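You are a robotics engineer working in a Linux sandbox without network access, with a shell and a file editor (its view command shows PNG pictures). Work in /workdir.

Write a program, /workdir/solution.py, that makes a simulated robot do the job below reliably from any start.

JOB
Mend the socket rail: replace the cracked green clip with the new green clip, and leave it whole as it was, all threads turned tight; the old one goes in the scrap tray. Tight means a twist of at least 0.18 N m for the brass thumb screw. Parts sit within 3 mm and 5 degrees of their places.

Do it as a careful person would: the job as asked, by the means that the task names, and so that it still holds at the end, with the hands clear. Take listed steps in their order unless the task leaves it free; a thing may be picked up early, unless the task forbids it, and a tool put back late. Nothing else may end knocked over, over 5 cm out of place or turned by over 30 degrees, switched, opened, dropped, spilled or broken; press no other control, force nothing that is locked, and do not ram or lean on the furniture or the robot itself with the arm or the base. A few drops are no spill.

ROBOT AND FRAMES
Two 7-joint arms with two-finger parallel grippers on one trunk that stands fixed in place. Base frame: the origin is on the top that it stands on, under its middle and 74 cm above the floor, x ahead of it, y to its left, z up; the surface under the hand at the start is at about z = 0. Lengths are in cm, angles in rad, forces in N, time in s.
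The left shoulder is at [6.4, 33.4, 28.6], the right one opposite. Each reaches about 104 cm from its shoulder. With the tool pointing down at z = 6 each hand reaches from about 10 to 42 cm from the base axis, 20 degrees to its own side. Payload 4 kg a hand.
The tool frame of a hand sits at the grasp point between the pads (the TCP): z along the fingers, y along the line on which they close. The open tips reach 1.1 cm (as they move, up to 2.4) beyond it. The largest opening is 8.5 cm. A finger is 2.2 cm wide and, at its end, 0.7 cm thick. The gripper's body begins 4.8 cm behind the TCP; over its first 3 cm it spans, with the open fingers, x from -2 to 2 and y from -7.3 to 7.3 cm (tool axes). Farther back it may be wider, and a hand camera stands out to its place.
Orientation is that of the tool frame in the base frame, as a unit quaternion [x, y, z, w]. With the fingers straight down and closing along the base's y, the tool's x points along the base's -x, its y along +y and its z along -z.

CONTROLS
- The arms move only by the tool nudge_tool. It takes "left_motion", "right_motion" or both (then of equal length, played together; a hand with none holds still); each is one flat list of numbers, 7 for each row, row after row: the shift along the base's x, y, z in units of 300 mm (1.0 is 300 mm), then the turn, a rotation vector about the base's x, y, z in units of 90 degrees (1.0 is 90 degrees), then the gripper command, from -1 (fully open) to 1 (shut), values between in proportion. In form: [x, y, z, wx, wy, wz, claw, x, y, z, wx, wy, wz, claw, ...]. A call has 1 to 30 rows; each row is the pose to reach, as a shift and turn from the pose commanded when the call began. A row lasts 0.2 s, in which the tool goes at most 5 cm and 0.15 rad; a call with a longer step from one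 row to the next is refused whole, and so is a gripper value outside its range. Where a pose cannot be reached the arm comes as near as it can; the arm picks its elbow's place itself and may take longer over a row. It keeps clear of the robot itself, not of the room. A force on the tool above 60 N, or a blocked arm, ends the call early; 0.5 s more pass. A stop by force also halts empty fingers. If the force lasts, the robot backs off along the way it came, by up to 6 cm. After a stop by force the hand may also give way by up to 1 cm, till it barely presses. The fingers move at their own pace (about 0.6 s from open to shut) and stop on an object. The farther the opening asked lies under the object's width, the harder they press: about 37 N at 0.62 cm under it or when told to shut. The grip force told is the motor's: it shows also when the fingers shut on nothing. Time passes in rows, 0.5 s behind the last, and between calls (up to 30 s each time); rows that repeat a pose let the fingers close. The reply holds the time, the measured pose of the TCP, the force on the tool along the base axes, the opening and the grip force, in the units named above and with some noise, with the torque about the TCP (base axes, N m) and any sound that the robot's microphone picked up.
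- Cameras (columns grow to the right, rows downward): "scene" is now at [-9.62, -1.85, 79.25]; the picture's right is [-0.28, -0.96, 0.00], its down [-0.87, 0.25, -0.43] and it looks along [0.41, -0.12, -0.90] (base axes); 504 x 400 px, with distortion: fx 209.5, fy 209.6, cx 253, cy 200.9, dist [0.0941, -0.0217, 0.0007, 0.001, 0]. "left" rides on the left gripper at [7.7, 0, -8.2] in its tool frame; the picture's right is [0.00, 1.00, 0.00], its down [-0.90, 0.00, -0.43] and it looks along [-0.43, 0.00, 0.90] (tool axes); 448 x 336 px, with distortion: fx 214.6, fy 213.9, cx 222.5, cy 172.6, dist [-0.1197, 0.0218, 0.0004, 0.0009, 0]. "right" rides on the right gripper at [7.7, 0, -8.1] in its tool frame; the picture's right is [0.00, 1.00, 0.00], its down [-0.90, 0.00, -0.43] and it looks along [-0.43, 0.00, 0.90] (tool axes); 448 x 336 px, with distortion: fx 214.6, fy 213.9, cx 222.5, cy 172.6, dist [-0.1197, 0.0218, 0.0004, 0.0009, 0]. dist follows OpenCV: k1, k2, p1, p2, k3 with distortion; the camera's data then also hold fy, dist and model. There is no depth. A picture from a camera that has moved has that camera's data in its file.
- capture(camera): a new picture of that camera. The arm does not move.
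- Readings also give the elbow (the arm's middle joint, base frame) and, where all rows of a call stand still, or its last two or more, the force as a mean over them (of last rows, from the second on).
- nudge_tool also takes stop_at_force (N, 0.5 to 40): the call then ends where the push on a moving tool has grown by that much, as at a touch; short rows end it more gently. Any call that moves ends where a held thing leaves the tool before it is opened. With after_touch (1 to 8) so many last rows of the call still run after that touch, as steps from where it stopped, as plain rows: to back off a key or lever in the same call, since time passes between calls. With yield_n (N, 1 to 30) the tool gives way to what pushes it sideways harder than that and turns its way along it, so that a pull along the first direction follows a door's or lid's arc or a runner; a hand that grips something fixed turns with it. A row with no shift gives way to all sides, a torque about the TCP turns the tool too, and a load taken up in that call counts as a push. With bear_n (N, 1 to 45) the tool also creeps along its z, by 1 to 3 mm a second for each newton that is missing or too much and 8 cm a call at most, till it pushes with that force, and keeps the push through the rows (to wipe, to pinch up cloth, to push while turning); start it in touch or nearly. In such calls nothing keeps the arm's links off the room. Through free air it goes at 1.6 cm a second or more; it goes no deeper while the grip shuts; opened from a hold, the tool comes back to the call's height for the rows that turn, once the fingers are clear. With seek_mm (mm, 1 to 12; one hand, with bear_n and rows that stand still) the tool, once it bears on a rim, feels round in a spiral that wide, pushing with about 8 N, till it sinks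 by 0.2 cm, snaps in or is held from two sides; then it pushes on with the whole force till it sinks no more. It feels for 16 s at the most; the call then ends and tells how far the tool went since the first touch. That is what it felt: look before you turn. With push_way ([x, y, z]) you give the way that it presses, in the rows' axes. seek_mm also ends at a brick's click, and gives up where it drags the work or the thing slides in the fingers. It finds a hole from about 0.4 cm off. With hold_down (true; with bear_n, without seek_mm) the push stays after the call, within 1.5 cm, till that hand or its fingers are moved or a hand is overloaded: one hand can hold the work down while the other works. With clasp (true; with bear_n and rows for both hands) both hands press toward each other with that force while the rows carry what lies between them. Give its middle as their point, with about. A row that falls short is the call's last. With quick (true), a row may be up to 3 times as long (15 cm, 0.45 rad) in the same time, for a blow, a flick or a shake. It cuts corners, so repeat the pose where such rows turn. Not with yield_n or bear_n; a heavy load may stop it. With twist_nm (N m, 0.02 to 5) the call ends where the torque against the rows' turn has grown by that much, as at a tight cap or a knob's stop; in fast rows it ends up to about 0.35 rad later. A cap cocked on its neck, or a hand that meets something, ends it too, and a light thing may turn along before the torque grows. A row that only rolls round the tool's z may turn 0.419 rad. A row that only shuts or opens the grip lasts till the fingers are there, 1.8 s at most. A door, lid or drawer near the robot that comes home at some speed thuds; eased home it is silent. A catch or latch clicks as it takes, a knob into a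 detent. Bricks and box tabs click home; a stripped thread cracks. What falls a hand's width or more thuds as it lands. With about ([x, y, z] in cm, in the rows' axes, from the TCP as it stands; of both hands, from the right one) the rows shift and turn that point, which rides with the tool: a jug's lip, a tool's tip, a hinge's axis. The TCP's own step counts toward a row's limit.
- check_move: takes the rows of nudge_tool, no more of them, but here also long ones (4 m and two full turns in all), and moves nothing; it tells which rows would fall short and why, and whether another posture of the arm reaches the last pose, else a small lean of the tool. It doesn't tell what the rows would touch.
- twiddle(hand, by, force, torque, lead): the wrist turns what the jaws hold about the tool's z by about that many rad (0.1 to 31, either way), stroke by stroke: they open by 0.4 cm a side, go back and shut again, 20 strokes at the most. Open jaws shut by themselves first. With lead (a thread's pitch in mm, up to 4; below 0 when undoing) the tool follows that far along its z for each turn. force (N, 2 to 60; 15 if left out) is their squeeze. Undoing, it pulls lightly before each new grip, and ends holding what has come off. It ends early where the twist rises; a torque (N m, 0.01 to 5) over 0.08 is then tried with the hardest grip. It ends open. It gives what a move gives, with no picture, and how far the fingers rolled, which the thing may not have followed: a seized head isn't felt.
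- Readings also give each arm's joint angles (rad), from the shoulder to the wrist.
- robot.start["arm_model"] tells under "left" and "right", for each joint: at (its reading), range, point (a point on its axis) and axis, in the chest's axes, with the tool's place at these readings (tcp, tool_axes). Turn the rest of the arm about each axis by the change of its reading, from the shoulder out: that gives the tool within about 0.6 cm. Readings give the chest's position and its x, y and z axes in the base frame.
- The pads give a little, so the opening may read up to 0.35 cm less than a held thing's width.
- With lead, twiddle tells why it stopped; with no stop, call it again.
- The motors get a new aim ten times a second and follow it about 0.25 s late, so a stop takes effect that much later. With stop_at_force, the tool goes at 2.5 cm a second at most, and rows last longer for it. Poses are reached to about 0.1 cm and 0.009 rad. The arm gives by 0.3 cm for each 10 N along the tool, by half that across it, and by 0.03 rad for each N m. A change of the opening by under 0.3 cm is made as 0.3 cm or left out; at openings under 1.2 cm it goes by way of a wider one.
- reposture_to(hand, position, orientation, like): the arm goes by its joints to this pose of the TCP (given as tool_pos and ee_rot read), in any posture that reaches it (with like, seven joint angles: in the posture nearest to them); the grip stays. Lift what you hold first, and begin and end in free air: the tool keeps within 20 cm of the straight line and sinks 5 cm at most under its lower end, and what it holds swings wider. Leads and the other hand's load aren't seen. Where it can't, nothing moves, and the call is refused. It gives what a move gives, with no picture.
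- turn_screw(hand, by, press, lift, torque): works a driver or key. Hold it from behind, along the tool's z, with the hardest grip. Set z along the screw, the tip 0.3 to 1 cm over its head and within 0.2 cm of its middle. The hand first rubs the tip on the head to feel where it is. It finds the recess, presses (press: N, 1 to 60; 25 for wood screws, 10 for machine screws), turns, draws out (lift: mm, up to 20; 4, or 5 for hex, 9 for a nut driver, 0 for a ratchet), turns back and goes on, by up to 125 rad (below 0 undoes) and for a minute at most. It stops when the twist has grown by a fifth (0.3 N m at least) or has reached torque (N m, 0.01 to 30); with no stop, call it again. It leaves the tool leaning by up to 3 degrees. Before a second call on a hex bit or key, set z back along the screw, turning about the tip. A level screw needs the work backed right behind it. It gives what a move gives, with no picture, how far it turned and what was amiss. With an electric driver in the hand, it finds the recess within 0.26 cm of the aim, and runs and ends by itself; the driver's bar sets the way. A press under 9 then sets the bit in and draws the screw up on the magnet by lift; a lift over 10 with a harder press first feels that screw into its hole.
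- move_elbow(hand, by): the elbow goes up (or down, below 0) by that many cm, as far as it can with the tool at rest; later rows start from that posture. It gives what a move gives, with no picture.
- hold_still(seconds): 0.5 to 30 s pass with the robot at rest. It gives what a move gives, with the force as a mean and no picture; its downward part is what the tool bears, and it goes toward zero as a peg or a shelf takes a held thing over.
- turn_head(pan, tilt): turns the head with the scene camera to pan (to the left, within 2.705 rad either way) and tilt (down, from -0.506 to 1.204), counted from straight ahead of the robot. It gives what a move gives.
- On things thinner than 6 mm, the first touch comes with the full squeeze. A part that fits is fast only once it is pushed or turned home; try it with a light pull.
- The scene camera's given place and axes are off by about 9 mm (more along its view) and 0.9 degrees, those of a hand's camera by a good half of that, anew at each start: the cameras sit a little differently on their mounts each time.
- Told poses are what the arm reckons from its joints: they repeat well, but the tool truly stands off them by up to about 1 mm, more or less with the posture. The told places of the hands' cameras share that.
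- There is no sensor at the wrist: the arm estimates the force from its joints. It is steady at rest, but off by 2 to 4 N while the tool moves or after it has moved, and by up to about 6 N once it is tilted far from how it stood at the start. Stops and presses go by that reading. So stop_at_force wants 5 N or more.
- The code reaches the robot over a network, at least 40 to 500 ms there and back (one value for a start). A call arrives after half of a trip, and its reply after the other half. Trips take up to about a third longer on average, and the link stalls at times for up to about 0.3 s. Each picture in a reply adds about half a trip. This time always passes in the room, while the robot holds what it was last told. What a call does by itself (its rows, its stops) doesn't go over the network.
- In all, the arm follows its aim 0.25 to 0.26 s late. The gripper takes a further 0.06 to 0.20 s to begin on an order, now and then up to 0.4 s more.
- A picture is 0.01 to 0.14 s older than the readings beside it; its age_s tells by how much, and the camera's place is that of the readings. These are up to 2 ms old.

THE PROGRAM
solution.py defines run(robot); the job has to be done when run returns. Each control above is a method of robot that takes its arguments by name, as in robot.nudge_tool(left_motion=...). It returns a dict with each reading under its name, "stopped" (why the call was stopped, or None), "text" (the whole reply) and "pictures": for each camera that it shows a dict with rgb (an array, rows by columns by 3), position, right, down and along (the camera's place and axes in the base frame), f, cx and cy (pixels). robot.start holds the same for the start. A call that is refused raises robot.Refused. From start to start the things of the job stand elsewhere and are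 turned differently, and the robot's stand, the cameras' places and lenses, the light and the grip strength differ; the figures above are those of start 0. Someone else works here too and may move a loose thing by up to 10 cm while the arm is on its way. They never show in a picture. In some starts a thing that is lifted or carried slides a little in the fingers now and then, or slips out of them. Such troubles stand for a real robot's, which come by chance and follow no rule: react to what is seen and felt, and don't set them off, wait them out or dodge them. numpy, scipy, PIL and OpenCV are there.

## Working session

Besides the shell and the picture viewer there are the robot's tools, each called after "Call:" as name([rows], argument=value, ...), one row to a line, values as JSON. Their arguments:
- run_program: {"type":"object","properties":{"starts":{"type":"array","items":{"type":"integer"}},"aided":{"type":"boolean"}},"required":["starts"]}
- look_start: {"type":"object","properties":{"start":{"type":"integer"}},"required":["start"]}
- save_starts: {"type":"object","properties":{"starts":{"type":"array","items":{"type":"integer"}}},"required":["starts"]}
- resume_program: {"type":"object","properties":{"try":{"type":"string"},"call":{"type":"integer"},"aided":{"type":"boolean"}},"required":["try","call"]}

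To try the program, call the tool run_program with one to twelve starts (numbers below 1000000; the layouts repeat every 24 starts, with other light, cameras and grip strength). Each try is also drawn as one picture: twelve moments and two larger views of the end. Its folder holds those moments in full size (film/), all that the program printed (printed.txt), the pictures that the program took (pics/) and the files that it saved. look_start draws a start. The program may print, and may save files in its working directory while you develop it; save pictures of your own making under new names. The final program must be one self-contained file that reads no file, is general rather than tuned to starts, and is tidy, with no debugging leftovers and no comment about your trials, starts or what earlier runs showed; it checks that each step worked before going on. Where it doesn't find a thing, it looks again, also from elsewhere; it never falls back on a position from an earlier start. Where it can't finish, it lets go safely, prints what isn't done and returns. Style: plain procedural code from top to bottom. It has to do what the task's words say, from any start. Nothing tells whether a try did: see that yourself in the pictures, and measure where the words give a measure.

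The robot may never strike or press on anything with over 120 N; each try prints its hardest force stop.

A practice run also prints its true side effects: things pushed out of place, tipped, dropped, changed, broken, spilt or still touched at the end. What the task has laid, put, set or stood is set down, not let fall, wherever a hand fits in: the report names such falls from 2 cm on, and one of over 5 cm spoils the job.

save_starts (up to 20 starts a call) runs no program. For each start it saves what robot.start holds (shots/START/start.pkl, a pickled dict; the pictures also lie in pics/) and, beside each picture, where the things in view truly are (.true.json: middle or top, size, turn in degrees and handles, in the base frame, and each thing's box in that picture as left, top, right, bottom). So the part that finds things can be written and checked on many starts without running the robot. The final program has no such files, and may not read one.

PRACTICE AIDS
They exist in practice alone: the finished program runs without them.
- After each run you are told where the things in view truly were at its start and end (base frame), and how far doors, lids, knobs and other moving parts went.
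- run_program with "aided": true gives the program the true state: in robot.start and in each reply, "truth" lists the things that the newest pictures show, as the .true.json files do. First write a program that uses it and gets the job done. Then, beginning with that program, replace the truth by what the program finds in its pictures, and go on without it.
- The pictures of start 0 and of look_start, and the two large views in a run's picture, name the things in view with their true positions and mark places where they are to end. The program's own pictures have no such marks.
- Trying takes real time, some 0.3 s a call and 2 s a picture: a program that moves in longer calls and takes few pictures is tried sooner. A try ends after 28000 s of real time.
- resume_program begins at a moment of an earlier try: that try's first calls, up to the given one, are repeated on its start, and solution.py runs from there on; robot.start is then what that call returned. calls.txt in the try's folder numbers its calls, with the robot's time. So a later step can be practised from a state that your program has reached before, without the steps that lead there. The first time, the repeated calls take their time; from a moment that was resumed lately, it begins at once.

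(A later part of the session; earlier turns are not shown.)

```bash
cd /workdir && sed -n 1000,1500p solution.py
```

```text
    setbacks, only_hidden = np.zeros((2, len(tools), 1)), False
    if sliding:
        setbacks[:, widths > widths.min()] = np.inf
    for _ in range(14):
        place, mark = where(w, name), landmark(w, name)
        costs = effort(w, name, np.r_[[place], goals()])
        there = costs[..., 1:].max(2, keepdims=True) if sliding else costs[..., 1:] + extra
        costs = costs[..., :1] + there + setbacks + [way_to(w, hand, place @ tools)[:, None] for hand in HANDS]
        h, g, goal = np.unravel_index(costs.argmin(), costs.shape)
        if costs[h, g, goal] == np.inf:
            return None
        hand, grasp = HANDS[h], tools[g]
        park(w, OTHER[hand])
        if not sliding and not can_carry(w, hand, name, grasp, widths[g], goals()[goal]):
            setbacks[h, g] += 3
        elif not travel(w, hand, place @ grasp @ HOVER, widths[g] + SLACK):
            setbacks[h, g] += 10
        elif not look(w, hand, mark) and not only_hidden:
            setbacks[h, g] += 1
            search(w, 'board')
            if not engaged(w, mark):
                search(w, mark)
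            only_hidden = near(where(w, name), place, 0.8, 0.15)
        elif near(where(w, name), place, 0.8, 0.15):
            target = where(w, name) @ grasp
            if glide(w, hand, target @ HOVER) and glide(w, hand, target, 0.5, stop_at_force=9):
                return SimpleNamespace(name=name, hand=hand, grasp=grasp, width=widths[g], goal=goal,
                                       on=w.on[name], toppled=toppled(w, name))
            setbacks[h, near(tools, grasp, 3, 0.1 if w.told['stopped'] else 0.35)] += 2
            glide(w, hand, target @ HOVER)
    raise RuntimeError(f'the fingers do not get round the {TITLES[name]}')


def settle(w, hand, target):
    """Take out what is left of the tool's error."""
    return near(where(w, hand), target, 0.08, 0.01) or glide(w, hand, target)


def holding(w, grip):
    misfit = abs(w.told[grip.hand + '_gripper_width'] - grip.width)
    return misfit < (0.6 if grip.toppled else 0.35) and w.told[grip.hand + '_grip_force'] > 8


def take(w, name, goals, extra=0.0, sliding=False):
    """Grip a thing as approach() chooses. Gives the grip, or None."""
    for _ in range(4):
        grip = approach(w, name, goals, extra, sliding)
        if grip is None:
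            return None
        squeeze = 0.53 if name == w.on['screw'] else SQUEEZE  # the jaws stay wider than the knob of a loose screw
        set_jaws(w, grip.hand, grip.width - squeeze)
        if holding(w, grip):
            note(w, name, where(w, grip.hand) @ inv(grip.grasp), grip.hand)
            return grip
        withdraw(w, grip.hand, max(grip.width, w.told[grip.hand + '_gripper_width']))
        if grip.toppled:
            recover(w, name)
            return None
        see(w, search(w, 'board'), landmark(w, name), 20)
    raise RuntimeError(f'the {TITLES[name]} cannot be gripped')


def withdraw(w, hand, width):
    set_jaws(w, hand, min(width + SLACK, WIDE_OPEN))
    glide(w, hand, where(w, hand) @ HOVER, 1.5)


def release(w, grip, on):
    """Let go of a thing that now rests on `on`, and back off."""
    note(w, grip.name, resting(w, where(w, grip.name), on), on)
    if grip.name == w.on['screw']:
        note(w, 'screw', where(w, 'stop') @ SCREW_IN_STOP)
    withdraw(w, grip.hand, grip.width)


def lower(w, grip, on, place):
    """Lower the held thing until it rests on `on`, feeling about for a stud or a hole. False if it stays high."""
    shifts, leeway = [(0, 0, 0)], SLIPS[grip.name] + 0.1
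    if on in PARTS:
        shifts, leeway = sorted(grid(np.arange(-3, 4) * 0.26, (-0.27, 0, 0.27), [0]), key=norm), 0.8
    for shift in apply(pose(yaw=yaw_of(grip.grasp)), shifts):
        aim = place @ pose(*shift)
        settle(w, grip.hand, above(w, grip.name, aim) @ grip.grasp)
        glide(w, grip.hand, aim @ grip.grasp, 0.25, stop_at_force=7)
        if near(where(w, grip.name), aim, leeway, 0.05):
            return True
        glide(w, grip.hand, above(w, grip.name, aim) @ grip.grasp, 0.5)
    return False


def set_down(w, grip, on, goal):
    """Carry the held thing to its goal on `on` and let go. Failing that, put it back, or find it if it has fallen."""
    hand, name, origin = grip.hand, grip.name, where(w, grip.name)

    def bring_over(place):
        return holding(w, grip) and travel(w, hand, above(w, name, place) @ grip.grasp) and holding(w, grip)

    glide(w, hand, above(w, name, origin) @ grip.grasp, 0.5)
    if name == w.on['screw']:
        note(w, 'screw', where(w, 'stop') @ SCREW_IN_STOP @ pose(z=-HANGS['stop']))
    for _ in range(3):
        place = goal()
        if bring_over(place) and (on in ('table', 'stop') or look(w, hand, on)) and near(goal(), place, 0.8, 0.15):
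            if not (lower(w, grip, on, goal()) and holding(w, grip)):
                break
            release(w, grip, on)
            if grip.toppled or not look(w, hand, landmark(w, name)):
                recover(w, name)
            return w.on[name] == on and not toppled(w, name)
    below, refuges = grip.on, [origin]
    if below in CLIPS:  # a socket that has missed one stud may well miss the other
        below, refuges = 'table', pose(*free_places(w, name, place[:3, 3])[0][:8, :3, 3].T, yaw_of(where(w, name)))
    if any(bring_over(refuge) and lower(w, grip, below, refuge) for refuge in refuges):
        release(w, grip, below)
        search(w, 'board' if on == 'table' else on)
    elif holding(w, grip):
        raise RuntimeError(f'the {TITLES[name]} cannot be set down')
    else:
        release(w, grip, ground(w, name, where(w, name)))
    recover(w, name)
    return False


def stopovers(w, name, goals, extra):
    """Places on the table where a thing can be gripped anew, and their costs; a toppled one is turned up for them."""
    places, distance = free_places(w, name, (where(w, name) + goals[0])[:3, 3] / 2)
    if name == 'screw':
        places = places @ pose(yaw=2.4 * np.arange(len(places))) @ SCREW_LAID
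    halfway = imagine(w, name, 'table', places[0])
    onward = (effort(halfway, name, goals) + extra).min(2, keepdims=True)
    costs = (effort(halfway, name, places) + onward).min((0, 1)) + distance / 20
    if name == 'screw':
        k, roll = grid(np.argsort(costs)[:12], np.arange(8) * np.pi / 4).T
        return places[k.astype(int)] @ pose(yaw=roll), costs[k.astype(int)]
    if not toppled(w, name):
        return places, costs
    up = where(w, name)[2]
    k, lean, yaw = grid(np.argsort(costs)[:20:2], (0, 0.4, 0.8, np.pi / 2), np.arange(8) * np.pi / 4).T
    poses = places[k.astype(int)] @ pose(yaw=yaw, pitch=-lean) @ pose(yaw=-np.arctan2(up[1], up[0]))
    poses[:, 2, 3] -= np.hstack(clouds_of(name, poses))[..., 2].min(1)
    return poses, costs[k.astype(int)] + 8 * np.sqrt(lean)


def carry(w, name, on, goals, extra=0.0):
    """Lift a thing and set it down on `on` at the handiest of the goals, by way of the table if need be."""
    for _ in range(10):
        support, targets = on, goals
        ready = name == 'screw' or not (toppled(w, name) or bare(w, name))
        grip = take(w, name, goals, extra) if ready else None
        if grip is None:
            places, costs = stopovers(w, name, goals(), extra)
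            support, targets = 'table', lambda: places
            grip = take(w, name, targets, costs)
        if grip is None:
            continue
        arrived = set_down(w, grip, support, lambda: targets()[grip.goal])
        if (arrived and targets is goals) or w.on[name] == on == 'tray':
            return grip.hand
        if arrived and bare(w, name):
            carry(w, 'screw', name, lambda: where(w, name) @ SCREW_IN_STOP @ pose(yaw=np.arange(12) * np.pi / 6))
    raise RuntimeError(f'the {TITLES[name]} cannot be brought to its place')


def slide(w, name, along):
    """Slide a clip along the rail's line, in stages if need be, and check that the board has not simply come along."""
    stage = along
    for _ in range(8):
        grip = take(w, name, lambda: on_rail(w, np.linspace(along_rail(w, name), stage, 6)), sliding=True)
        if grip is None:
            stage += 0.4 * (along_rail(w, name) - stage)
            continue
        start, end = on_rail(w, np.array([along_rail(w, name), stage])) @ grip.grasp
        follow(w, grip.hand, np.r_[line(where(w, grip.hand), start, 0.3), line(start, end, 0.5)], stop_at_force=12)
        left_at, stage = resting(w, where(w, name), 'board'), along
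        release(w, grip, 'board')
        if not look(w, grip.hand, name):
            search(w, 'board')
            note(w, name, left_at)
        if near(where(w, name), on_rail(w, along), 0.4, 0.1):
            return
    raise RuntimeError(f'the {TITLES[name]} does not slide to its place')


# ---------------------------------------------------------------- the steps of the job

def find_board(w, view):
    guess = spot(w, view, 'board', pose(30, 0, 0, -np.pi / 2), 65)
    board, support = (None, 0) if guess is None else fit(w, view, 'board', guess, 1.0)
    if support < 0.6:
        return False
    lane = grid(np.arange(3, 17, 0.5), (-1, 0, 1), [BOARD_TOP + 1])
    boards = board @ pose(yaw=np.array([0, np.pi]))
    bare = sample(tint(view, 'wood'), project(view, apply(boards, lane))).mean(1)
    note(w, 'board', boards[bare.argmax()])
    for name, along in [*SEATS.items(), ('hole', HOLE)]:
        note(w, name, on_rail(w, along), 'board')
    for clip, colour in zip(SEATS, SOCKETS):
        note(w, colour + ' socket', where(w, clip) @ pose(z=CLIP_TOP), clip)
    note(w, 'screw', on_rail(w, HOLE) @ pose(z=-HANGS['stop']), 'stop')
    return True


def survey(w):
    """Find everything, first roughly from the head and then closely, and calibrate the cameras."""
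    open_views = {hand: [new_view(w, hand, w.told['pictures'][hand])] for hand in HANDS}
    for hand in HANDS:
        glide(w, hand, pose(z=max(34 - where(w, hand)[2, 3], 0)) @ where(w, hand), 3)
    pan, tilt = w.told['head pan, tilt']
    for turn in (0, 0.4, -0.4, 0.9, -0.9):
        if turn:
            w.told = w.robot.turn_head(pan=pan + turn, tilt=tilt)
        view = capture(w, 'scene')
        if ('board' in w.on or find_board(w, view)) and see(w, view, 'leaflet', 50):
            break
    else:
        raise RuntimeError('the board or the leaflet beside it is nowhere to be seen')
    for name in ('tray', 'new'):
        see(w, view, name, 70)

    # There is a wall behind the leaflet; whichever way it runs, all that is known so far is on this side of it.
    angles = yaw_of(where(w, 'leaflet')) + np.pi / 2 + np.linspace(-0.5, 0.5, 7)
    w.wall_normals = np.c_[np.cos(angles), np.sin(angles)]
    robot = TRUNK + arm_solids(w, 'left') + arm_solids(w, 'right')
    w.wall_offsets = np.vstack([corners(w, name)[:, :2] @ w.wall_normals.T for name in w.on]
                               + [solid.corners[:, :2] @ w.wall_normals.T + solid.skin for solid in robot]).max(0) + 2

    rough = where(w, 'board')
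    for hand in sorted(HANDS, key=lambda hand: -norm(rough[:2, 3] - SHOULDER[hand][:2])):
        for skip in (0, 5, 10, 15):
            visit(w, rough[:2, 3], 20, [hand], skip)
            open_views[hand].append(capture(w, hand))
            if calibrate(w, hand, open_views[hand]):
                break
        else:
            raise RuntimeError(f'the {hand} camera does not make out its fingers')
    search(w, 'board')
    correction = where(w, 'board') @ inv(rough)
    if near(where(w, 'board'), rough, 5, 0.1):
        w.trim['scene'] = inv(view.eye) @ correction @ view.eye
        for name in {'leaflet', 'tray', 'new'} & set(w.on):
            note(w, name, correction @ where(w, name))
    for name in ('tray', 'new'):
        search(w, name)


def fetch_new_clip(w):
    """Stand the new clip beside the rail's open end, where it can be given the socket and be put on the rail."""
    places, distance = free_places(w, 'new', on_rail(w, ENTRY)[:3, 3])
    extra = distance / 6 + norm(places[:, :3, 3] - where(w, 'new')[:3, 3], axis=1) / 15
    for name, up in (('new', pose()), ('green socket', pose(z=CLIP_TOP))):
        costs = effort(w, name, np.r_[[on_rail(w, ENTRY)], places] @ up)
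        extra = extra + (costs[..., :1] + costs[..., 1:]).min((0, 1))
    carry(w, 'new', 'table', lambda: places, extra)


def wind_wrist(w, hand, angle):
    """Roll the upright tool until the wrist stands at that angle from the middle of its range.

    An arm that is all folded up or stretched out has no room for turning, so there the tool leans a little.
    """
    tool, by = where(w, hand), angle - WRIST_SENSE[hand] * w.told[hand + '_joint angles'][6]
    tools = pose(*tool[:3, 3], yaw_of(tool) - np.linspace(0, by, int(abs(by) / 0.12) + 2)) @ DOWN
    pivot, span = pose(*tool[:3, 3], to_arm(hand, tools)[0, 0]), stretch(hand, tools)[0]
    tools = pivot @ pose(pitch=(np.clip(span, 26, 72) - span) / WRIST) @ inv(pivot) @ tools
    follow(w, hand, np.r_[line(tool, tools[0], 1), tools[1:]])
    raise_elbow(w, hand)


def twiddle(w, hand, by, **limit):
    """Turn the screw between the fingers by an angle, or until a stop. Gives how far it went, and what stopped it."""
    way, turned = float(np.sign(by)), 0
    for _ in range(12):
        if w.told[hand + '_grip_force'] < 5:
            wind_wrist(w, hand, -1.5 * way)
        w.told = w.robot.twiddle(hand=hand, by=way * min(abs(by) - turned, 12), lead=way, force=25, **limit)
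        w.jaws[hand] = max(w.told[hand + '_gripper_width'] - SQUEEZE * (w.told[hand + '_grip_force'] > 5), 0)
        if w.jaws[hand] == 0:
            raise RuntimeError('the thumb screw has got out of the fingers')
        turned += abs(w.told['fingers rolled'])
        if w.told['stopped'] or turned > abs(by) - 0.5:
            break
    return turned, w.told['stopped'] or ''


def unscrew(w, grip):
    """Turn the screw out of its thread. It is free, and stays held, once a light pull leaves the board behind."""
    hand = grip.hand
    for by in (THREAD + 2, 8, 8, 8):
        if 'come off' in twiddle(w, hand, -2)[1] or 'come off' in twiddle(w, hand, -by, torque=TIGHT / 2)[1]:
            return
        start = where(w, hand)
        set_jaws(w, hand, grip.width - SQUEEZE)
        glide(w, hand, pose(z=0.55) @ start, 0.1)
        if holding(w, grip) and w.told[hand + '_ft_force'][2] > -4.7:
            return
        glide(w, hand, start, 0.1)
    raise RuntimeError('the thumb screw does not come out')


def draw_board_back(w, grip):
    """If the board has been pushed out of its place, draw it back by the screw that sits in it."""
    shift = (w.hole_at_first - where(w, 'hole'))[:2, 3]
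    if norm(shift) > 0.35:
        set_jaws(w, grip.hand, grip.width - SQUEEZE)
        start = where(w, grip.hand)
        glide(w, grip.hand, pose(*shift) @ start, 0.15, stop_at_force=15)
        note(w, 'board', pose(*(where(w, grip.hand) - start)[:2, 3]) @ where(w, 'board'))
        set_jaws(w, grip.hand, grip.width + SLACK)


def screw_in(w, grip):
    """Start the screw and turn it in. True if it ran the length of its thread and then stands firm against a twist."""
    follow(w, grip.hand, where(w, grip.hand) @ pose(z=0.15, yaw=np.linspace(0.1, 1, 10)))
    total, _ = twiddle(w, grip.hand, 2)
    draw_board_back(w, grip)
    for _ in range(4):
        turned, reason = twiddle(w, grip.hand, max(1.4 * THREAD - total, 1), torque=TIGHT)
        total += turned
        if 'torque' not in reason:
            break
        if turned < 0.3:
            return total > 0.75 * THREAD
    return False


def take_screw(w, along):
    grip = take(w, 'screw', lambda: [on_rail(w, along)], sliding=True)
    if grip is None:
        raise RuntimeError('the thumb screw is out of reach')
    return grip


def off_knob(w, hand, place):
    """The level shift from the knob of the held screw to a place."""
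    return pose(*(place - where(w, hand) @ pose(z=1.2))[:2, 3])


def push_screw(w, hand, along):
    """Slide the end stop along the rail by the held screw, whose tip hangs just over the board, and lower the tip."""
    target = off_knob(w, hand, on_rail(w, along)) @ where(w, hand)
    if not glide(w, hand, target, 0.4, stop_at_force=12):
        target = where(w, hand)
    glide(w, hand, pose(z=-0.4) @ target, 0.1)


def leave_screw(w, grip, depth=0.0):
    """Let go of the screw, which stands in the end stop, and unwind the wrist."""
    along = along_rail(w, grip.hand)
    note(w, 'stop', on_rail(w, along) @ inv(SCREW_IN_STOP))
    note(w, 'screw', on_rail(w, along) @ pose(z=-depth), 'stop')
    withdraw(w, grip.hand, grip.width)
    wind_wrist(w, grip.hand, 0)


def undo_screw(w):
    """Undo the screw and, without taking it out of the end stop, draw the stop off the rail by it."""
    for _ in range(3):
        grip = take_screw(w, HOLE + 3)
        unscrew(w, grip)
        if engaged(w, 'stop'):
            note(w, 'board', inv(off_knob(w, grip.hand, where(w, 'hole'))) @ where(w, 'board'))
            w.hole_at_first = where(w, 'hole')
        push_screw(w, grip.hand, HOLE + 3)
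        leave_screw(w, grip)
        see(w, search(w, 'board'), 'stop', 6)
        if along_rail(w, 'stop') > ENTRY:
            return
    raise RuntimeError('the end stop does not come off the rail')


def set_stop_aside(w):
    places, distance = free_places(w, 'stop', on_rail(w, 17)[:3, 3])
    crowding = np.maximum(11 - norm(places[:, :3, 3] - where(w, 'new')[:3, 3], axis=1), 0)
    carry(w, 'stop', 'table', lambda: places, distance / 8 + crowding)


def slide_clips_off(w):
    slide(w, 'blue', 18.3)
    slide(w, 'orange', 14.3)
    slide(w, 'cracked', ENTRY)


def move_socket(w):
    for _ in range(3):
        hand = carry(w, 'green socket', 'new', lambda: [where(w, 'new') @ pose(z=CLIP_TOP)])
        if not socket_on_stud(w, [capture(w, hand)]):
            recover(w, 'green socket')
        if w.on['green socket'] == 'new':
            return
    raise RuntimeError('the green socket does not stay on the new clip')


def scrap_old_clip(w):
    carry(w, 'cracked', 'tray', lambda: where(w, 'tray') @ pose(z=TOPS['tray'], yaw=np.arange(12) * np.pi / 6))


def slide_clips_on(w):
    carry(w, 'new', 'board', lambda: [on_rail(w, ENTRY)])
    if w.on['green socket'] != 'new':
        move_socket(w)
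    for name, along in RETURNS.items():
        slide(w, name, along)


def right_screw(w, lean):
    """Push a screw that leans in the end stop upright, by closing the fingers over its tip. Gives the hand."""
    tip = where(w, 'stop') @ SCREW_IN_STOP @ pose(yaw=np.arctan2(lean[1], lean[0])) @ pose(-0.3)
    tools, widths, _ = grasps(w, 'screw')
    costs = effort(w, 'screw', [tip])[..., 0] + [way_to(w, hand, tip @ tools) for hand in HANDS]
    h, g = np.unravel_index(np.argmin(costs + 20 * abs(tools[:, 1, 1])), costs.shape)
    hand, tool = HANDS[h], tip @ tools[g]
    park(w, OTHER[hand])
    if travel(w, hand, tool @ HOVER, 7):
        if glide(w, hand, tool, 0.5, stop_at_force=9):
            for opening in np.linspace(5, widths[g] - SQUEEZE, 4):
                set_jaws(w, hand, opening)
        withdraw(w, hand, w.told[hand + '_gripper_width'])
    return hand


def refit_stop(w):
    """Stand the end stop behind the rail, with the screw upright in it."""
    for _ in range(3):
        hand = carry(w, 'stop', 'board', lambda: [on_rail(w, 12.6)])
        for _ in range(3):
            if not (look(w, hand, 'stop') and look(w, hand, 'screw')):
                recover(w, 'stop')
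                break
            lean = (w.at['screw'] - SCREW_IN_STOP)[:2, 3]
            if norm(lean) > 0.32:
                hand = right_screw(w, lean)
            elif near(where(w, 'stop'), on_rail(w, along_rail(w, 'stop')), 0.35, 0.08):
                return
    raise RuntimeError('the end stop and its screw do not stand square behind the rail')


def tighten_screw(w):
    """Push the end stop home by its screw, and turn the screw into its hole until it is tight."""
    for _ in range(3):
        grip = take_screw(w, HOLE)
        glide(w, grip.hand, pose(z=0.3) @ where(w, grip.hand))
        push_screw(w, grip.hand, HOLE)
        if screw_in(w, grip):
            leave_screw(w, grip, HANGS['stop'])
            return
        unscrew(w, grip)
        push_screw(w, grip.hand, HOLE + 5)
        leave_screw(w, grip)
        refit_stop(w)
    raise RuntimeError('the thumb screw does not take its thread')


def check_rail(w):
    """Look over the rail. A clip that its neighbours now hide counts as where it was seen when it went on."""
    view = search(w, 'board')
    for name, along in (*RETURNS.items(), ('screw', HOLE)):
        see(w, view, name)
        if norm((where(w, name) - on_rail(w, along))[:2, 3]) > 0.7:
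            raise RuntimeError(f'the {TITLES[name]} is not in its place')


def clear_hands(w):
    for hand in HANDS:
        park(w, hand)


def let_go(w):
    """Set down whatever a hand still holds, right where it is, and lift the hand off it."""
    for hand in HANDS:
        if w.told[hand + '_grip_force'] > 8:
            glide(w, hand, pose(z=2.2 - where(w, hand)[2, 3]) @ where(w, hand), 0.3, stop_at_force=7)
        if where(w, hand)[2, 3] < 9:
            withdraw(w, hand, w.told[hand + '_gripper_width'])


STEPS = [('find the things', survey), ('undo the thumb screw', undo_screw), ('set the end stop aside', set_stop_aside),
         ('slide the clips off', slide_clips_off), ('fetch the new clip', fetch_new_clip),
         ('move the socket to the new clip', move_socket), ('scrap the cracked clip', scrap_old_clip),
         ('slide the clips on', slide_clips_on), ('put the end stop back', refit_stop),
         ('tighten the thumb screw', tighten_screw), ('check the rail', check_rail),
         ('take the hands clear', clear_hands)]


def run(robot):
    w = SimpleNamespace(robot=robot, told=robot.start, on={}, at={}, jaws=dict.fromkeys(HANDS, WIDE_OPEN),
                        parked=dict.fromkeys(HANDS, False), trim=dict.fromkeys(HANDS + ('scene',), np.eye(4)))
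    for number, (_, step) in enumerate(STEPS):
        try:
            step(w)
        except (RuntimeError, robot.Refused) as trouble:
            print(f'Stopped because {trouble}. Not done:', '; '.join(title for title, _ in STEPS[number:]))
            let_go(w)
            return
    print('The socket rail is mended.')
```

Call:
run_program(starts=[596,597,598,599,600,601,602,603,604,605,606,607], aided=false)

```text
start 596: the program ran to its end; ended at 860 s after 295 calls; force stops 0; side effects: none; picture: runs/061_start596/film.png
truly, at the start (base frame, cm): socket rail board middle [23.4, -31.9, 1.9], turned -41.0 degrees; red clip middle [11.3, -21.3, 3.6], turned -41.0 degrees; red-banded socket middle [11.3, -21.3, 5.6], turned -41.0 degrees; white clip middle [14.1, -23.8, 3.6], turned -41.0 degrees; white-banded socket middle [14.1, -23.8, 5.6], turned -41.0 degrees; yellow clip middle [17.0, -26.3, 3.6], turned -41.0 degrees; yellow-banded socket middle [17.0, -26.3, 5.6], turned -41.0 degrees; green clip middle [-5.1, -23.0, 1.4], turned -24.0 degrees; green-banded socket middle [19.9, -28.8, 5.6], turned -41.0 degrees; orange clip middle [22.7, -31.3, 3.6], turned -41.0 degrees; orange-banded socket middle [22.7, -31.3, 5.6], turned -41.0 degrees; blue clip middle [25.6, -33.8, 3.6], turned -41.0 degrees; blue-banded socket middle [25.6, -33.8, 5.6], turned -41.0 degrees; end stop middle [28.9, -36.8, 3.0], turned -41.0 degrees; brass thumb screw middle [29.8, -37.5, 3.8], turned -41.0 degrees; cracked green clip middle [19.9, -28.8, 3.6], turned -41.0 degrees
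truly, at the end (base frame, cm): socket rail board middle [23.3, -31.9, 1.9], turned -41.0 degrees; red clip middle [11.3, -21.2, 3.6], turned -41.0 degrees; red-banded socket middle [11.3, -21.2, 5.6], turned -42.0 degrees; white clip middle [14.1, -23.7, 3.6], turned -41.0 degrees; white-banded socket middle [14.1, -23.7, 5.6], turned -42.0 degrees; yellow clip middle [17.0, -26.3, 3.6], turned -41.0 degrees; yellow-banded socket middle [17.0, -26.3, 5.6], turned -42.0 degrees; green clip middle [19.9, -28.8, 3.6], turned -41.0 degrees; green-banded socket middle [19.9, -28.7, 5.6], turned -42.0 degrees; orange clip middle [22.7, -31.3, 3.6], turned -41.0 degrees; orange-banded socket middle [22.7, -31.3, 5.6], turned -41.0 degrees; blue clip middle [25.6, -33.8, 3.6], turned -41.0 degrees; blue-banded socket middle [25.6, -33.7, 5.6], turned -42.0 degrees; end stop middle [28.9, -36.7, 3.0], turned -42.0 degrees; brass thumb screw middle [29.7, -37.5, 3.8], turned 113.0 degrees; cracked green clip middle [48.5, -55.0, 1.8], turned -45.0 degrees
The socket rail is mended.

start 597: the program ran to its end; ended at 814 s after 273 calls; force stops 0; side effects: none; picture: runs/061_start597/film.png
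truly, at the start (base frame, cm): socket rail board middle [24.6, -27.1, 1.9], turned -32.0 degrees; red clip middle [10.9, -18.6, 3.6], turned -32.0 degrees; red-banded socket middle [10.9, -18.6, 5.6], turned -32.0 degrees; white clip middle [14.1, -20.6, 3.6], turned -32.0 degrees; white-banded socket middle [14.1, -20.6, 5.6], turned -32.0 degrees; yellow clip middle [17.4, -22.6, 3.6], turned -32.0 degrees; yellow-banded socket middle [17.4, -22.6, 5.6], turned -32.0 degrees; green clip middle [3.4, -9.3, 1.4], turned -35.0 degrees; green-banded socket middle [20.6, -24.6, 5.6], turned -32.0 degrees; orange clip middle [23.8, -26.6, 3.6], turned -32.0 degrees; orange-banded socket middle [23.8, -26.6, 5.6], turned -32.0 degrees; blue clip middle [27.1, -28.6, 3.6], turned -32.0 degrees; blue-banded socket middle [27.1, -28.6, 5.6], turned -32.0 degrees; end stop middle [30.8, -31.0, 3.0], turned -32.0 degrees; brass thumb screw middle [31.8, -31.6, 3.8], turned -32.0 degrees; cracked green clip middle [20.6, -24.6, 3.6], turned -32.0 degrees
truly, at the end (base frame, cm): socket rail board middle [24.5, -27.1, 1.9], turned -32.0 degrees; red clip middle [10.8, -18.5, 3.6], turned -32.0 degrees; red-banded socket middle [10.8, -18.5, 5.6], turned -32.0 degrees; white clip middle [14.0, -20.5, 3.6], turned -32.0 degrees; white-banded socket middle [14.1, -20.6, 5.6], turned -32.0 degrees; yellow clip middle [17.3, -22.6, 3.6], turned -32.0 degrees; yellow-banded socket middle [17.3, -22.6, 5.6], turned -32.0 degrees; green clip middle [20.5, -24.5, 3.6], turned -32.0 degrees; green-banded socket middle [20.5, -24.5, 5.6], turned -32.0 degrees; orange clip middle [23.8, -26.7, 3.6], turned -32.0 degrees; orange-banded socket middle [23.9, -26.6, 5.6], turned -33.0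 degrees; blue clip middle [27.1, -28.7, 3.6], turned -32.0 degrees; blue-banded socket middle [27.1, -28.7, 5.6], turned -33.0 degrees; end stop middle [30.8, -31.1, 3.0], turned -32.0 degrees; brass thumb screw middle [31.7, -31.6, 3.8], turned 152.0 degrees; cracked green clip middle [48.5, -55.1, 1.8], turned -45.0 degrees
The socket rail is mended.

start 598: the program ran to its end; ended at 846 s after 303 calls; force stops 0; side effects: none; picture: runs/061_start598/film.png
truly, at the start (base frame, cm): socket rail board middle [29.4, -27.5, 1.9], turned -18.0 degrees; red clip middle [14.1, -22.4, 3.6], turned -18.0 degrees; red-banded socket middle [14.1, -22.4, 5.6], turned -18.0 degrees; white clip middle [17.8, -23.6, 3.6], turned -18.0 degrees; white-banded socket middle [17.8, -23.6, 5.6], turned -18.0 degrees; yellow clip middle [21.4, -24.8, 3.6], turned -18.0 degrees; yellow-banded socket middle [21.4, -24.8, 5.6], turned -18.0 degrees; green clip middle [1.1, -25.1, 1.4], turned -32.0 degrees; green-banded socket middle [25.0, -26.0, 5.6], turned -18.0 degrees; orange clip middle [28.6, -27.2, 3.6], turned -18.0 degrees; orange-banded socket middle [28.6, -27.2, 5.6], turned -18.0 degrees; blue clip middle [32.2, -28.4, 3.6], turned -18.0 degrees; blue-banded socket middle [32.2, -28.4, 5.6], turned -18.0 degrees; end stop middle [36.5, -29.8, 3.0], turned -18.0 degrees; brass thumb screw middle [37.5, -30.1, 3.8], turned -18.0 degrees; cracked green clip middle [25.0, -26.0, 3.6], turned -18.0 degrees
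truly, at the end (base frame, cm): socket rail board middle [29.4, -27.4, 1.9], turned -18.0 degrees; red clip middle [14.2, -22.3, 3.6], turned -18.0 degrees; red-banded socket middle [14.2, -22.4, 5.6], turned -18.0 degrees; white clip middle [17.8, -23.5, 3.6], turned -18.0 degrees; white-banded socket middle [17.8, -23.6, 5.6], turned -18.0 degrees; yellow clip middle [21.4, -24.7, 3.6], turned -18.0 degrees; yellow-banded socket middle [21.4, -24.7, 5.6], turned -18.0 degrees; green clip middle [25.0, -25.9, 3.6], turned -19.0 degrees; green-banded socket middle [25.1, -25.9, 5.6], turned -18.0 degrees; orange clip middle [28.7, -27.1, 3.6], turned -18.0 degrees; orange-banded socket middle [28.7, -27.0, 5.6], turned -19.0 degrees; blue clip middle [32.3, -28.3, 3.6], turned -18.0 degrees; blue-banded socket middle [32.2, -28.3, 5.6], turned -19.0 degrees; end stop middle [36.5, -29.8, 3.0], turned -21.0 degrees; brass thumb screw middle [37.5, -30.1, 3.8], turned 114.0 degrees; cracked green clip middle [48.5, -55.0, 1.8], turned -45.0 degrees
The socket rail is mended.

start 599: the program ran to its end; ended at 1004 s after 293 calls; force stops 0; side effects: none; picture: runs/061_start599/film.png
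truly, at the start (base frame, cm): socket rail board middle [31.8, -24.2, 1.9], turned -53.0 degrees; red clip middle [22.1, -11.4, 3.6], turned -53.0 degrees; red-banded socket middle [22.1, -11.4, 5.6], turned -53.0 degrees; white clip middle [24.4, -14.5, 3.6], turned -53.0 degrees; white-banded socket middle [24.4, -14.5, 5.6], turned -53.0 degrees; yellow clip middle [26.7, -17.5, 3.6], turned -53.0 degrees; yellow-banded socket middle [26.7, -17.5, 5.6], turned -53.0 degrees; green clip middle [-3.2, -28.0, 1.4], turned -19.0 degrees; green-banded socket middle [29.0, -20.5, 5.6], turned -53.0 degrees; orange clip middle [31.3, -23.6, 3.6], turned -53.0 degrees; orange-banded socket middle [31.3, -23.6, 5.6], turned -53.0 degrees; blue clip middle [33.6, -26.6, 3.6], turned -53.0 degrees; blue-banded socket middle [33.6, -26.6, 5.6], turned -53.0 degrees; end stop middle [36.3, -30.1, 3.0], turned -53.0 degrees; brass thumb screw middle [37.0, -31.0, 3.8], turned -53.0 degrees; cracked green clip middle [29.0, -20.5, 3.6], turned -53.0 degrees
truly, at the end (base frame, cm): socket rail board middle [31.7, -24.3, 1.9], turned -53.0 degrees; red clip middle [22.0, -11.4, 3.6], turned -53.0 degrees; red-banded socket middle [22.0, -11.4, 5.6], turned -53.0 degrees; white clip middle [24.3, -14.4, 3.6], turned -53.0 degrees; white-banded socket middle [24.3, -14.4, 5.6], turned -53.0 degrees; yellow clip middle [26.6, -17.5, 3.6], turned -53.0 degrees; yellow-banded socket middle [26.6, -17.5, 5.6], turned -53.0 degrees; green clip middle [28.8, -20.5, 3.6], turned -53.0 degrees; green-banded socket middle [28.9, -20.5, 5.6], turned -53.0 degrees; orange clip middle [31.1, -23.6, 3.6], turned -53.0 degrees; orange-banded socket middle [31.2, -23.5, 5.6], turned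 -52.0 degrees; blue clip middle [33.4, -26.6, 3.6], turned -53.0 degrees; blue-banded socket middle [33.5, -26.5, 5.6], turned -53.0 degrees; end stop middle [36.1, -30.3, 3.0], turned -53.0 degrees; brass thumb screw middle [36.8, -31.1, 3.8], turned 130.0 degrees; cracked green clip middle [48.6, -55.1, 1.8], turned -45.0 degrees
The socket rail is mended.

start 600: the program ran to its end; ended at 811 s after 265 calls; force stops 0; side effects: none; picture: runs/061_start600/film.png
truly, at the start (base frame, cm): socket rail board middle [19.7, -17.6, 1.9], turned -72.0 degrees; red clip middle [14.6, -2.3, 3.6], turned -72.0 degrees; red-banded socket middle [14.6, -2.3, 5.6], turned -72.0 degrees; white clip middle [15.8, -5.9, 3.6], turned -72.0 degrees; white-banded socket middle [15.8, -5.9, 5.6], turned -72.0 degrees; yellow clip middle [17.0, -9.5, 3.6], turned -72.0 degrees; yellow-banded socket middle [17.0, -9.5, 5.6], turned -72.0 degrees; green clip middle [-3.0, -17.8, 1.4], turned -61.0 degrees; green-banded socket middle [18.2, -13.2, 5.6], turned -72.0 degrees; orange clip middle [19.4, -16.8, 3.6], turned -72.0 degrees; orange-banded socket middle [19.4, -16.8, 5.6], turned -72.0 degrees; blue clip middle [20.6, -20.4, 3.6], turned -72.0 degrees; blue-banded socket middle [20.6, -20.4, 5.6], turned -72.0 degrees; end stop middle [22.0, -24.6, 3.0], turned -72.0 degrees; brass thumb screw middle [22.3, -25.7, 3.8], turned -72.0 degrees; cracked green clip middle [18.2, -13.2, 3.6], turned -72.0 degrees
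truly, at the end (base frame, cm): socket rail board middle [19.7, -17.5, 1.9], turned -72.0 degrees; red clip middle [14.6, -2.3, 3.6], turned -72.0 degrees; red-banded socket middle [14.6, -2.3, 5.6], turned -72.0 degrees; white clip middle [15.8, -5.9, 3.6], turned -72.0 degrees; white-banded socket middle [15.8, -5.9, 5.6], turned -72.0 degrees; yellow clip middle [17.0, -9.5, 3.6], turned -72.0 degrees; yellow-banded socket middle [17.0, -9.5, 5.6], turned -72.0 degrees; green clip middle [18.2, -13.1, 3.6], turned -72.0 degrees; green-banded socket middle [18.2, -13.1, 5.6], turned -72.0 degrees; orange clip middle [19.4, -16.8, 3.6], turned -72.0 degrees; orange-banded socket middle [19.3, -16.8, 5.6], turned -71.0 degrees; blue clip middle [20.6, -20.4, 3.6], turned -72.0 degrees; blue-banded socket middle [20.6, -20.4, 5.6], turned -71.0 degrees; end stop middle [22.0, -24.7, 3.0], turned -72.0 degrees; brass thumb screw middle [22.4, -25.6, 3.8], turned 49.0 degrees; cracked green clip middle [41.2, -48.2, 1.8], turned 45.0 degrees
The socket rail is mended.

start 601: the program ran to its end; ended at 916 s after 292 calls; force stops 0; side effects: none; picture: runs/061_start601/film.png
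truly, at the start (base frame, cm): socket rail board middle [33.3, -25.6, 1.9], turned -52.0 degrees; red clip middle [23.4, -12.9, 3.6], turned -52.0 degrees; red-banded socket middle [23.4, -12.9, 5.6], turned -52.0 degrees; white clip middle [25.7, -15.9, 3.6], turned -52.0 degrees; white-banded socket middle [25.7, -15.9, 5.6], turned -52.0 degrees; yellow clip middle [28.1, -18.9, 3.6], turned -52.0 degrees; yellow-banded socket middle [28.1, -18.9, 5.6], turned -52.0 degrees; green clip middle [2.4, -15.3, 1.4], turned -12.0 degrees; green-banded socket middle [30.4, -21.9, 5.6], turned -52.0 degrees; orange clip middle [32.8, -24.9, 3.6], turned -52.0 degrees; orange-banded socket middle [32.8, -24.9, 5.6], turned -52.0 degrees; blue clip middle [35.2, -27.9, 3.6], turned -52.0 degrees; blue-banded socket middle [35.2, -27.9, 5.6], turned -52.0 degrees; end stop middle [37.9, -31.4, 3.0], turned -52.0 degrees; brass thumb screw middle [38.6, -32.2, 3.8], turned -52.0 degrees; cracked green clip middle [30.4, -21.9, 3.6], turned -52.0 degrees
truly, at the end (base frame, cm): socket rail board middle [33.2, -25.6, 1.9], turned -52.0 degrees; red clip middle [23.3, -12.9, 3.6], turned -52.0 degrees; red-banded socket middle [23.3, -12.9, 5.6], turned -52.0 degrees; white clip middle [25.7, -15.9, 3.6], turned -52.0 degrees; white-banded socket middle [25.7, -15.9, 5.6], turned -52.0 degrees; yellow clip middle [28.0, -18.9, 3.6], turned -52.0 degrees; yellow-banded socket middle [28.0, -18.9, 5.6], turned -52.0 degrees; green clip middle [30.4, -21.8, 3.6], turned -52.0 degrees; green-banded socket middle [30.4, -21.8, 5.6], turned -52.0 degrees; orange clip middle [32.7, -24.8, 3.6], turned -52.0 degrees; orange-banded socket middle [32.7, -24.8, 5.6], turned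 -54.0 degrees; blue clip middle [35.0, -27.8, 3.6], turned -52.0 degrees; blue-banded socket middle [35.0, -27.9, 5.6], turned -52.0 degrees; end stop middle [37.8, -31.5, 3.0], turned -52.0 degrees; brass thumb screw middle [38.4, -32.3, 3.8], turned 69.0 degrees; cracked green clip middle [48.6, -55.1, 1.8], turned -45.0 degrees
The socket rail is mended.

start 602: the program ran to its end; ended at 908 s after 293 calls; force stops 0; side effects: none; picture: runs/061_start602/film.png
truly, at the start (base frame, cm): socket rail board middle [32.1, -28.4, 1.9], turned -43.0 degrees; red clip middle [20.3, -17.5, 3.6], turned -43.0 degrees; red-banded socket middle [20.3, -17.5, 5.6], turned -43.0 degrees; white clip middle [23.1, -20.0, 3.6], turned -43.0 degrees; white-banded socket middle [23.1, -20.0, 5.6], turned -43.0 degrees; yellow clip middle [25.9, -22.6, 3.6], turned -43.0 degrees; yellow-banded socket middle [25.9, -22.6, 5.6], turned -43.0 degrees; green clip middle [6.7, -13.7, 1.4], turned -65.0 degrees; green-banded socket middle [28.7, -25.2, 5.6], turned -43.0 degrees; orange clip middle [31.5, -27.8, 3.6], turned -43.0 degrees; orange-banded socket middle [31.5, -27.8, 5.6], turned -43.0 degrees; blue clip middle [34.3, -30.4, 3.6], turned -43.0 degrees; blue-banded socket middle [34.3, -30.4, 5.6], turned -43.0 degrees; end stop middle [37.5, -33.4, 3.0], turned -43.0 degrees; brass thumb screw middle [38.3, -34.2, 3.8], turned -43.0 degrees; cracked green clip middle [28.7, -25.2, 3.6], turned -43.0 degrees
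truly, at the end (base frame, cm): socket rail board middle [31.9, -28.5, 1.9], turned -43.0 degrees; red clip middle [20.2, -17.5, 3.6], turned -43.0 degrees; red-banded socket middle [20.1, -17.6, 5.6], turned -42.0 degrees; white clip middle [23.0, -20.1, 3.6], turned -43.0 degrees; white-banded socket middle [23.0, -20.1, 5.6], turned -43.0 degrees; yellow clip middle [25.7, -22.7, 3.6], turned -43.0 degrees; yellow-banded socket middle [25.7, -22.7, 5.6], turned -44.0 degrees; green clip middle [28.5, -25.3, 3.6], turned -44.0 degrees; green-banded socket middle [28.5, -25.4, 5.6], turned -43.0 degrees; orange clip middle [31.3, -28.0, 3.6], turned -44.0 degrees; orange-banded socket middle [31.2, -28.0, 5.6], turned -43.0 degrees; blue clip middle [34.0, -30.6, 3.6], turned -44.0 degrees; blue-banded socket middle [34.0, -30.5, 5.6], turned -43.0 degrees; end stop middle [37.4, -33.6, 3.0], turned -43.0 degrees; brass thumb screw middle [38.1, -34.4, 3.8], turned 89.0 degrees; cracked green clip middle [48.5, -55.1, 1.8], turned -45.0 degrees
The socket rail is mended.

start 603: the program ran to its end; ended at 817 s after 254 calls; force stops 0; side effects: none; picture: runs/061_start603/film.png
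truly, at the start (base frame, cm): socket rail board middle [44.6, 30.9, 1.9], turned -117.0 degrees; red clip middle [51.9, 45.3, 3.6], turned -117.0 degrees; red-banded socket middle [51.9, 45.3, 5.6], turned -117.0 degrees; white clip middle [50.2, 41.9, 3.6], turned -117.0 degrees; white-banded socket middle [50.2, 41.9, 5.6], turned -117.0 degrees; yellow clip middle [48.4, 38.5, 3.6], turned -117.0 degrees; yellow-banded socket middle [48.4, 38.5, 5.6], turned -117.0 degrees; green clip middle [45.9, 56.2, 1.4], turned -147.0 degrees; green-banded socket middle [46.7, 35.1, 5.6], turned -117.0 degrees; orange clip middle [45.0, 31.7, 3.6], turned -117.0 degrees; orange-banded socket middle [45.0, 31.7, 5.6], turned -117.0 degrees; blue clip middle [43.3, 28.3, 3.6], turned -117.0 degrees; blue-banded socket middle [43.3, 28.3, 5.6], turned -117.0 degrees; end stop middle [41.2, 24.3, 3.0], turned -117.0 degrees; brass thumb screw middle [40.7, 23.3, 3.8], turned -117.0 degrees; cracked green clip middle [46.7, 35.1, 3.6], turned -117.0 degrees
truly, at the end (base frame, cm): socket rail board middle [44.3, 31.0, 1.9], turned -117.0 degrees; red clip middle [51.8, 45.2, 3.6], turned -118.0 degrees; red-banded socket middle [51.7, 45.2, 5.6], turned -118.0 degrees; white clip middle [50.0, 41.8, 3.6], turned -118.0 degrees; white-banded socket middle [50.0, 41.9, 5.6], turned -118.0 degrees; yellow clip middle [48.3, 38.5, 3.6], turned -118.0 degrees; yellow-banded socket middle [48.2, 38.5, 5.6], turned -118.0 degrees; green clip middle [46.4, 35.1, 3.6], turned -118.0 degrees; green-banded socket middle [46.4, 35.2, 5.6], turned -118.0 degrees; orange clip middle [44.7, 31.7, 3.6], turned -117.0 degrees; orange-banded socket middle [44.7, 31.7, 5.6], turned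 -117.0 degrees; blue clip middle [42.9, 28.3, 3.6], turned -117.0 degrees; blue-banded socket middle [42.9, 28.3, 5.6], turned -118.0 degrees; end stop middle [40.9, 24.3, 3.0], turned -117.0 degrees; brass thumb screw middle [40.4, 23.4, 3.8], turned 86.0 degrees; cracked green clip middle [16.5, 19.1, 1.8], turned -127.0 degrees
The socket rail is mended.

start 604: the program ran to its end; ended at 888 s after 285 calls; force stops 0; side effects: none; picture: runs/061_start604/film.png
truly, at the start (base frame, cm): socket rail board middle [17.7, -19.3, 1.9], turned -44.0 degrees; red clip middle [6.2, -8.1, 3.6], turned -44.0 degrees; red-banded socket middle [6.2, -8.1, 5.6], turned -44.0 degrees; white clip middle [8.9, -10.7, 3.6], turned -44.0 degrees; white-banded socket middle [8.9, -10.7, 5.6], turned -44.0 degrees; yellow clip middle [11.6, -13.4, 3.6], turned -44.0 degrees; yellow-banded socket middle [11.6, -13.4, 5.6], turned -44.0 degrees; green clip middle [-2.1, -19.3, 1.4], turned 4.0 degrees; green-banded socket middle [14.4, -16.1, 5.6], turned -44.0 degrees; orange clip middle [17.1, -18.7, 3.6], turned -44.0 degrees; orange-banded socket middle [17.1, -18.7, 5.6], turned -44.0 degrees; blue clip middle [19.8, -21.4, 3.6], turned -44.0 degrees; blue-banded socket middle [19.8, -21.4, 5.6], turned -44.0 degrees; end stop middle [23.0, -24.5, 3.0], turned -44.0 degrees; brass thumb screw middle [23.8, -25.3, 3.8], turned -44.0 degrees; cracked green clip middle [14.4, -16.1, 3.6], turned -44.0 degrees
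truly, at the end (base frame, cm): socket rail board middle [17.7, -19.3, 1.9], turned -44.0 degrees; red clip middle [6.2, -8.1, 3.6], turned -44.0 degrees; red-banded socket middle [6.2, -8.1, 5.6], turned -44.0 degrees; white clip middle [8.9, -10.7, 3.6], turned -44.0 degrees; white-banded socket middle [8.9, -10.7, 5.6], turned -44.0 degrees; yellow clip middle [11.6, -13.4, 3.6], turned -44.0 degrees; yellow-banded socket middle [11.6, -13.4, 5.6], turned -44.0 degrees; green clip middle [14.3, -16.0, 3.6], turned -44.0 degrees; green-banded socket middle [14.4, -16.0, 5.6], turned -44.0 degrees; orange clip middle [17.1, -18.7, 3.6], turned -44.0 degrees; orange-banded socket middle [17.0, -18.7, 5.6], turned -44.0 degrees; blue clip middle [19.9, -21.5, 3.6], turned -44.0 degrees; blue-banded socket middle [19.9, -21.5, 5.6], turned -44.0 degrees; end stop middle [23.0, -24.5, 3.0], turned -44.0 degrees; brass thumb screw middle [23.7, -25.3, 3.8], turned 64.0 degrees; cracked green clip middle [48.2, -54.8, 1.8], turned 15.0 degrees
The socket rail is mended.

start 605: the program ran to its end; ended at 832 s after 294 calls; force stops 0; side effects: none; picture: runs/061_start605/film.png
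truly, at the start (base frame, cm): socket rail board middle [26.4, 25.2, 1.9], turned -102.0 degrees; red clip middle [29.7, 41.0, 3.6], turned -102.0 degrees; red-banded socket middle [29.7, 41.0, 5.6], turned -102.0 degrees; white clip middle [28.9, 37.3, 3.6], turned -102.0 degrees; white-banded socket middle [28.9, 37.3, 5.6], turned -102.0 degrees; yellow clip middle [28.1, 33.5, 3.6], turned -102.0 degrees; yellow-banded socket middle [28.1, 33.5, 5.6], turned -102.0 degrees; green clip middle [4.7, 51.5, 1.4], turned -81.0 degrees; green-banded socket middle [27.4, 29.8, 5.6], turned -102.0 degrees; orange clip middle [26.6, 26.1, 3.6], turned -102.0 degrees; orange-banded socket middle [26.6, 26.1, 5.6], turned -102.0 degrees; blue clip middle [25.8, 22.3, 3.6], turned -102.0 degrees; blue-banded socket middle [25.8, 22.3, 5.6], turned -102.0 degrees; end stop middle [24.9, 18.0, 3.0], turned -102.0 degrees; brass thumb screw middle [24.7, 16.9, 3.8], turned -102.0 degrees; cracked green clip middle [27.4, 29.8, 3.6], turned -102.0 degrees
truly, at the end (base frame, cm): socket rail board middle [26.4, 25.1, 1.9], turned -102.0 degrees; red clip middle [29.7, 40.9, 3.6], turned -102.0 degrees; red-banded socket middle [29.8, 40.9, 5.6], turned -102.0 degrees; white clip middle [29.0, 37.2, 3.6], turned -102.0 degrees; white-banded socket middle [29.0, 37.2, 5.6], turned -102.0 degrees; yellow clip middle [28.2, 33.4, 3.6], turned -102.0 degrees; yellow-banded socket middle [28.2, 33.4, 5.6], turned -102.0 degrees; green clip middle [27.4, 29.7, 3.6], turned -102.0 degrees; green-banded socket middle [27.4, 29.7, 5.6], turned -102.0 degrees; orange clip middle [26.6, 26.0, 3.6], turned -102.0 degrees; orange-banded socket middle [26.6, 26.0, 5.6], turned -102.0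 degrees; blue clip middle [25.8, 22.3, 3.6], turned -102.0 degrees; blue-banded socket middle [25.8, 22.3, 5.6], turned -102.0 degrees; end stop middle [24.9, 17.8, 3.0], turned -102.0 degrees; brass thumb screw middle [24.6, 16.8, 3.8], turned 47.0 degrees; cracked green clip middle [15.0, -12.7, 1.8], turned -30.0 degrees
The socket rail is mended.

start 606: the program ran to its end; ended at 889 s after 303 calls; force stops 0; side effects: none; picture: runs/061_start606/film.png
truly, at the start (base frame, cm): socket rail board middle [27.9, -26.7, 1.9], turned -46.0 degrees; red clip middle [16.7, -15.1, 3.6], turned -46.0 degrees; red-banded socket middle [16.7, -15.1, 5.6], turned -46.0 degrees; white clip middle [19.4, -17.8, 3.6], turned -46.0 degrees; white-banded socket middle [19.4, -17.8, 5.6], turned -46.0 degrees; yellow clip middle [22.0, -20.6, 3.6], turned -46.0 degrees; yellow-banded socket middle [22.0, -20.6, 5.6], turned -46.0 degrees; green clip middle [7.1, -12.9, 1.4], turned -8.0 degrees; green-banded socket middle [24.7, -23.3, 5.6], turned -46.0 degrees; orange clip middle [27.3, -26.1, 3.6], turned -46.0 degrees; orange-banded socket middle [27.3, -26.1, 5.6], turned -46.0 degrees; blue clip middle [30.0, -28.8, 3.6], turned -46.0 degrees; blue-banded socket middle [30.0, -28.8, 5.6], turned -46.0 degrees; end stop middle [33.0, -32.0, 3.0], turned -46.0 degrees; brass thumb screw middle [33.8, -32.8, 3.8], turned -46.0 degrees; cracked green clip middle [24.7, -23.3, 3.6], turned -46.0 degrees
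truly, at the end (base frame, cm): socket rail board middle [27.8, -26.6, 1.9], turned -46.0 degrees; red clip middle [16.7, -15.0, 3.6], turned -46.0 degrees; red-banded socket middle [16.7, -15.0, 5.6], turned -46.0 degrees; white clip middle [19.3, -17.8, 3.6], turned -46.0 degrees; white-banded socket middle [19.3, -17.8, 5.6], turned -46.0 degrees; yellow clip middle [21.9, -20.5, 3.6], turned -46.0 degrees; yellow-banded socket middle [21.9, -20.5, 5.6], turned -46.0 degrees; green clip middle [24.6, -23.3, 3.6], turned -46.0 degrees; green-banded socket middle [24.5, -23.3, 5.6], turned -46.0 degrees; orange clip middle [27.2, -26.0, 3.6], turned -46.0 degrees; orange-banded socket middle [27.3, -25.9, 5.6], turned -46.0 degrees; blue clip middle [29.8, -28.8, 3.6], turned -46.0 degrees; blue-banded socket middle [29.8, -28.8, 5.6], turned -47.0 degrees; end stop middle [33.0, -32.0, 3.0], turned -46.0 degrees; brass thumb screw middle [33.7, -32.8, 3.8], turned 131.0 degrees; cracked green clip middle [48.6, -55.0, 1.8], turned -45.0 degrees
The socket rail is mended.

start 607: the program ran to its end; ended at 929 s after 288 calls; force stops 0; side effects: none; picture: runs/061_start607/film.png
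truly, at the start (base frame, cm): socket rail board middle [35.0, -24.6, 1.9], turned -16.0 degrees; red clip middle [19.5, -20.1, 3.6], turned -16.0 degrees; red-banded socket middle [19.5, -20.1, 5.6], turned -16.0 degrees; white clip middle [23.2, -21.2, 3.6], turned -16.0 degrees; white-banded socket middle [23.2, -21.2, 5.6], turned -16.0 degrees; yellow clip middle [26.8, -22.2, 3.6], turned -16.0 degrees; yellow-banded socket middle [26.8, -22.2, 5.6], turned -16.0 degrees; green clip middle [-5.1, -19.1, 1.4], turned -28.0 degrees; green-banded socket middle [30.5, -23.3, 5.6], turned -16.0 degrees; orange clip middle [34.1, -24.4, 3.6], turned -16.0 degrees; orange-banded socket middle [34.1, -24.4, 5.6], turned -16.0 degrees; blue clip middle [37.8, -25.4, 3.6], turned -16.0 degrees; blue-banded socket middle [37.8, -25.4, 5.6], turned -16.0 degrees; end stop middle [42.1, -26.7, 3.0], turned -16.0 degrees; brass thumb screw middle [43.1, -27.0, 3.8], turned -16.0 degrees; cracked green clip middle [30.5, -23.3, 3.6], turned -16.0 degrees
truly, at the end (base frame, cm): socket rail board middle [35.0, -24.4, 1.9], turned -16.0 degrees; red clip middle [19.5, -20.0, 3.6], turned -16.0 degrees; red-banded socket middle [19.5, -20.0, 5.6], turned -16.0 degrees; white clip middle [23.1, -21.1, 3.6], turned -16.0 degrees; white-banded socket middle [23.1, -21.1, 5.6], turned -16.0 degrees; yellow clip middle [26.8, -22.1, 3.6], turned -16.0 degrees; yellow-banded socket middle [26.8, -22.1, 5.6], turned -16.0 degrees; green clip middle [30.5, -23.1, 3.6], turned -16.0 degrees; green-banded socket middle [30.5, -23.2, 5.6], turned -16.0 degrees; orange clip middle [34.2, -24.2, 3.6], turned -16.0 degrees; orange-banded socket middle [34.2, -24.3, 5.6], turned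 -15.0 degrees; blue clip middle [37.9, -25.2, 3.6], turned -16.0 degrees; blue-banded socket middle [37.8, -25.3, 5.6], turned -17.0 degrees; end stop middle [42.1, -26.5, 3.0], turned -16.0 degrees; brass thumb screw middle [43.1, -26.8, 3.8], turned 96.0 degrees; cracked green clip middle [48.6, -54.9, 1.8], turned -45.0 degrees
The socket rail is mended.
```

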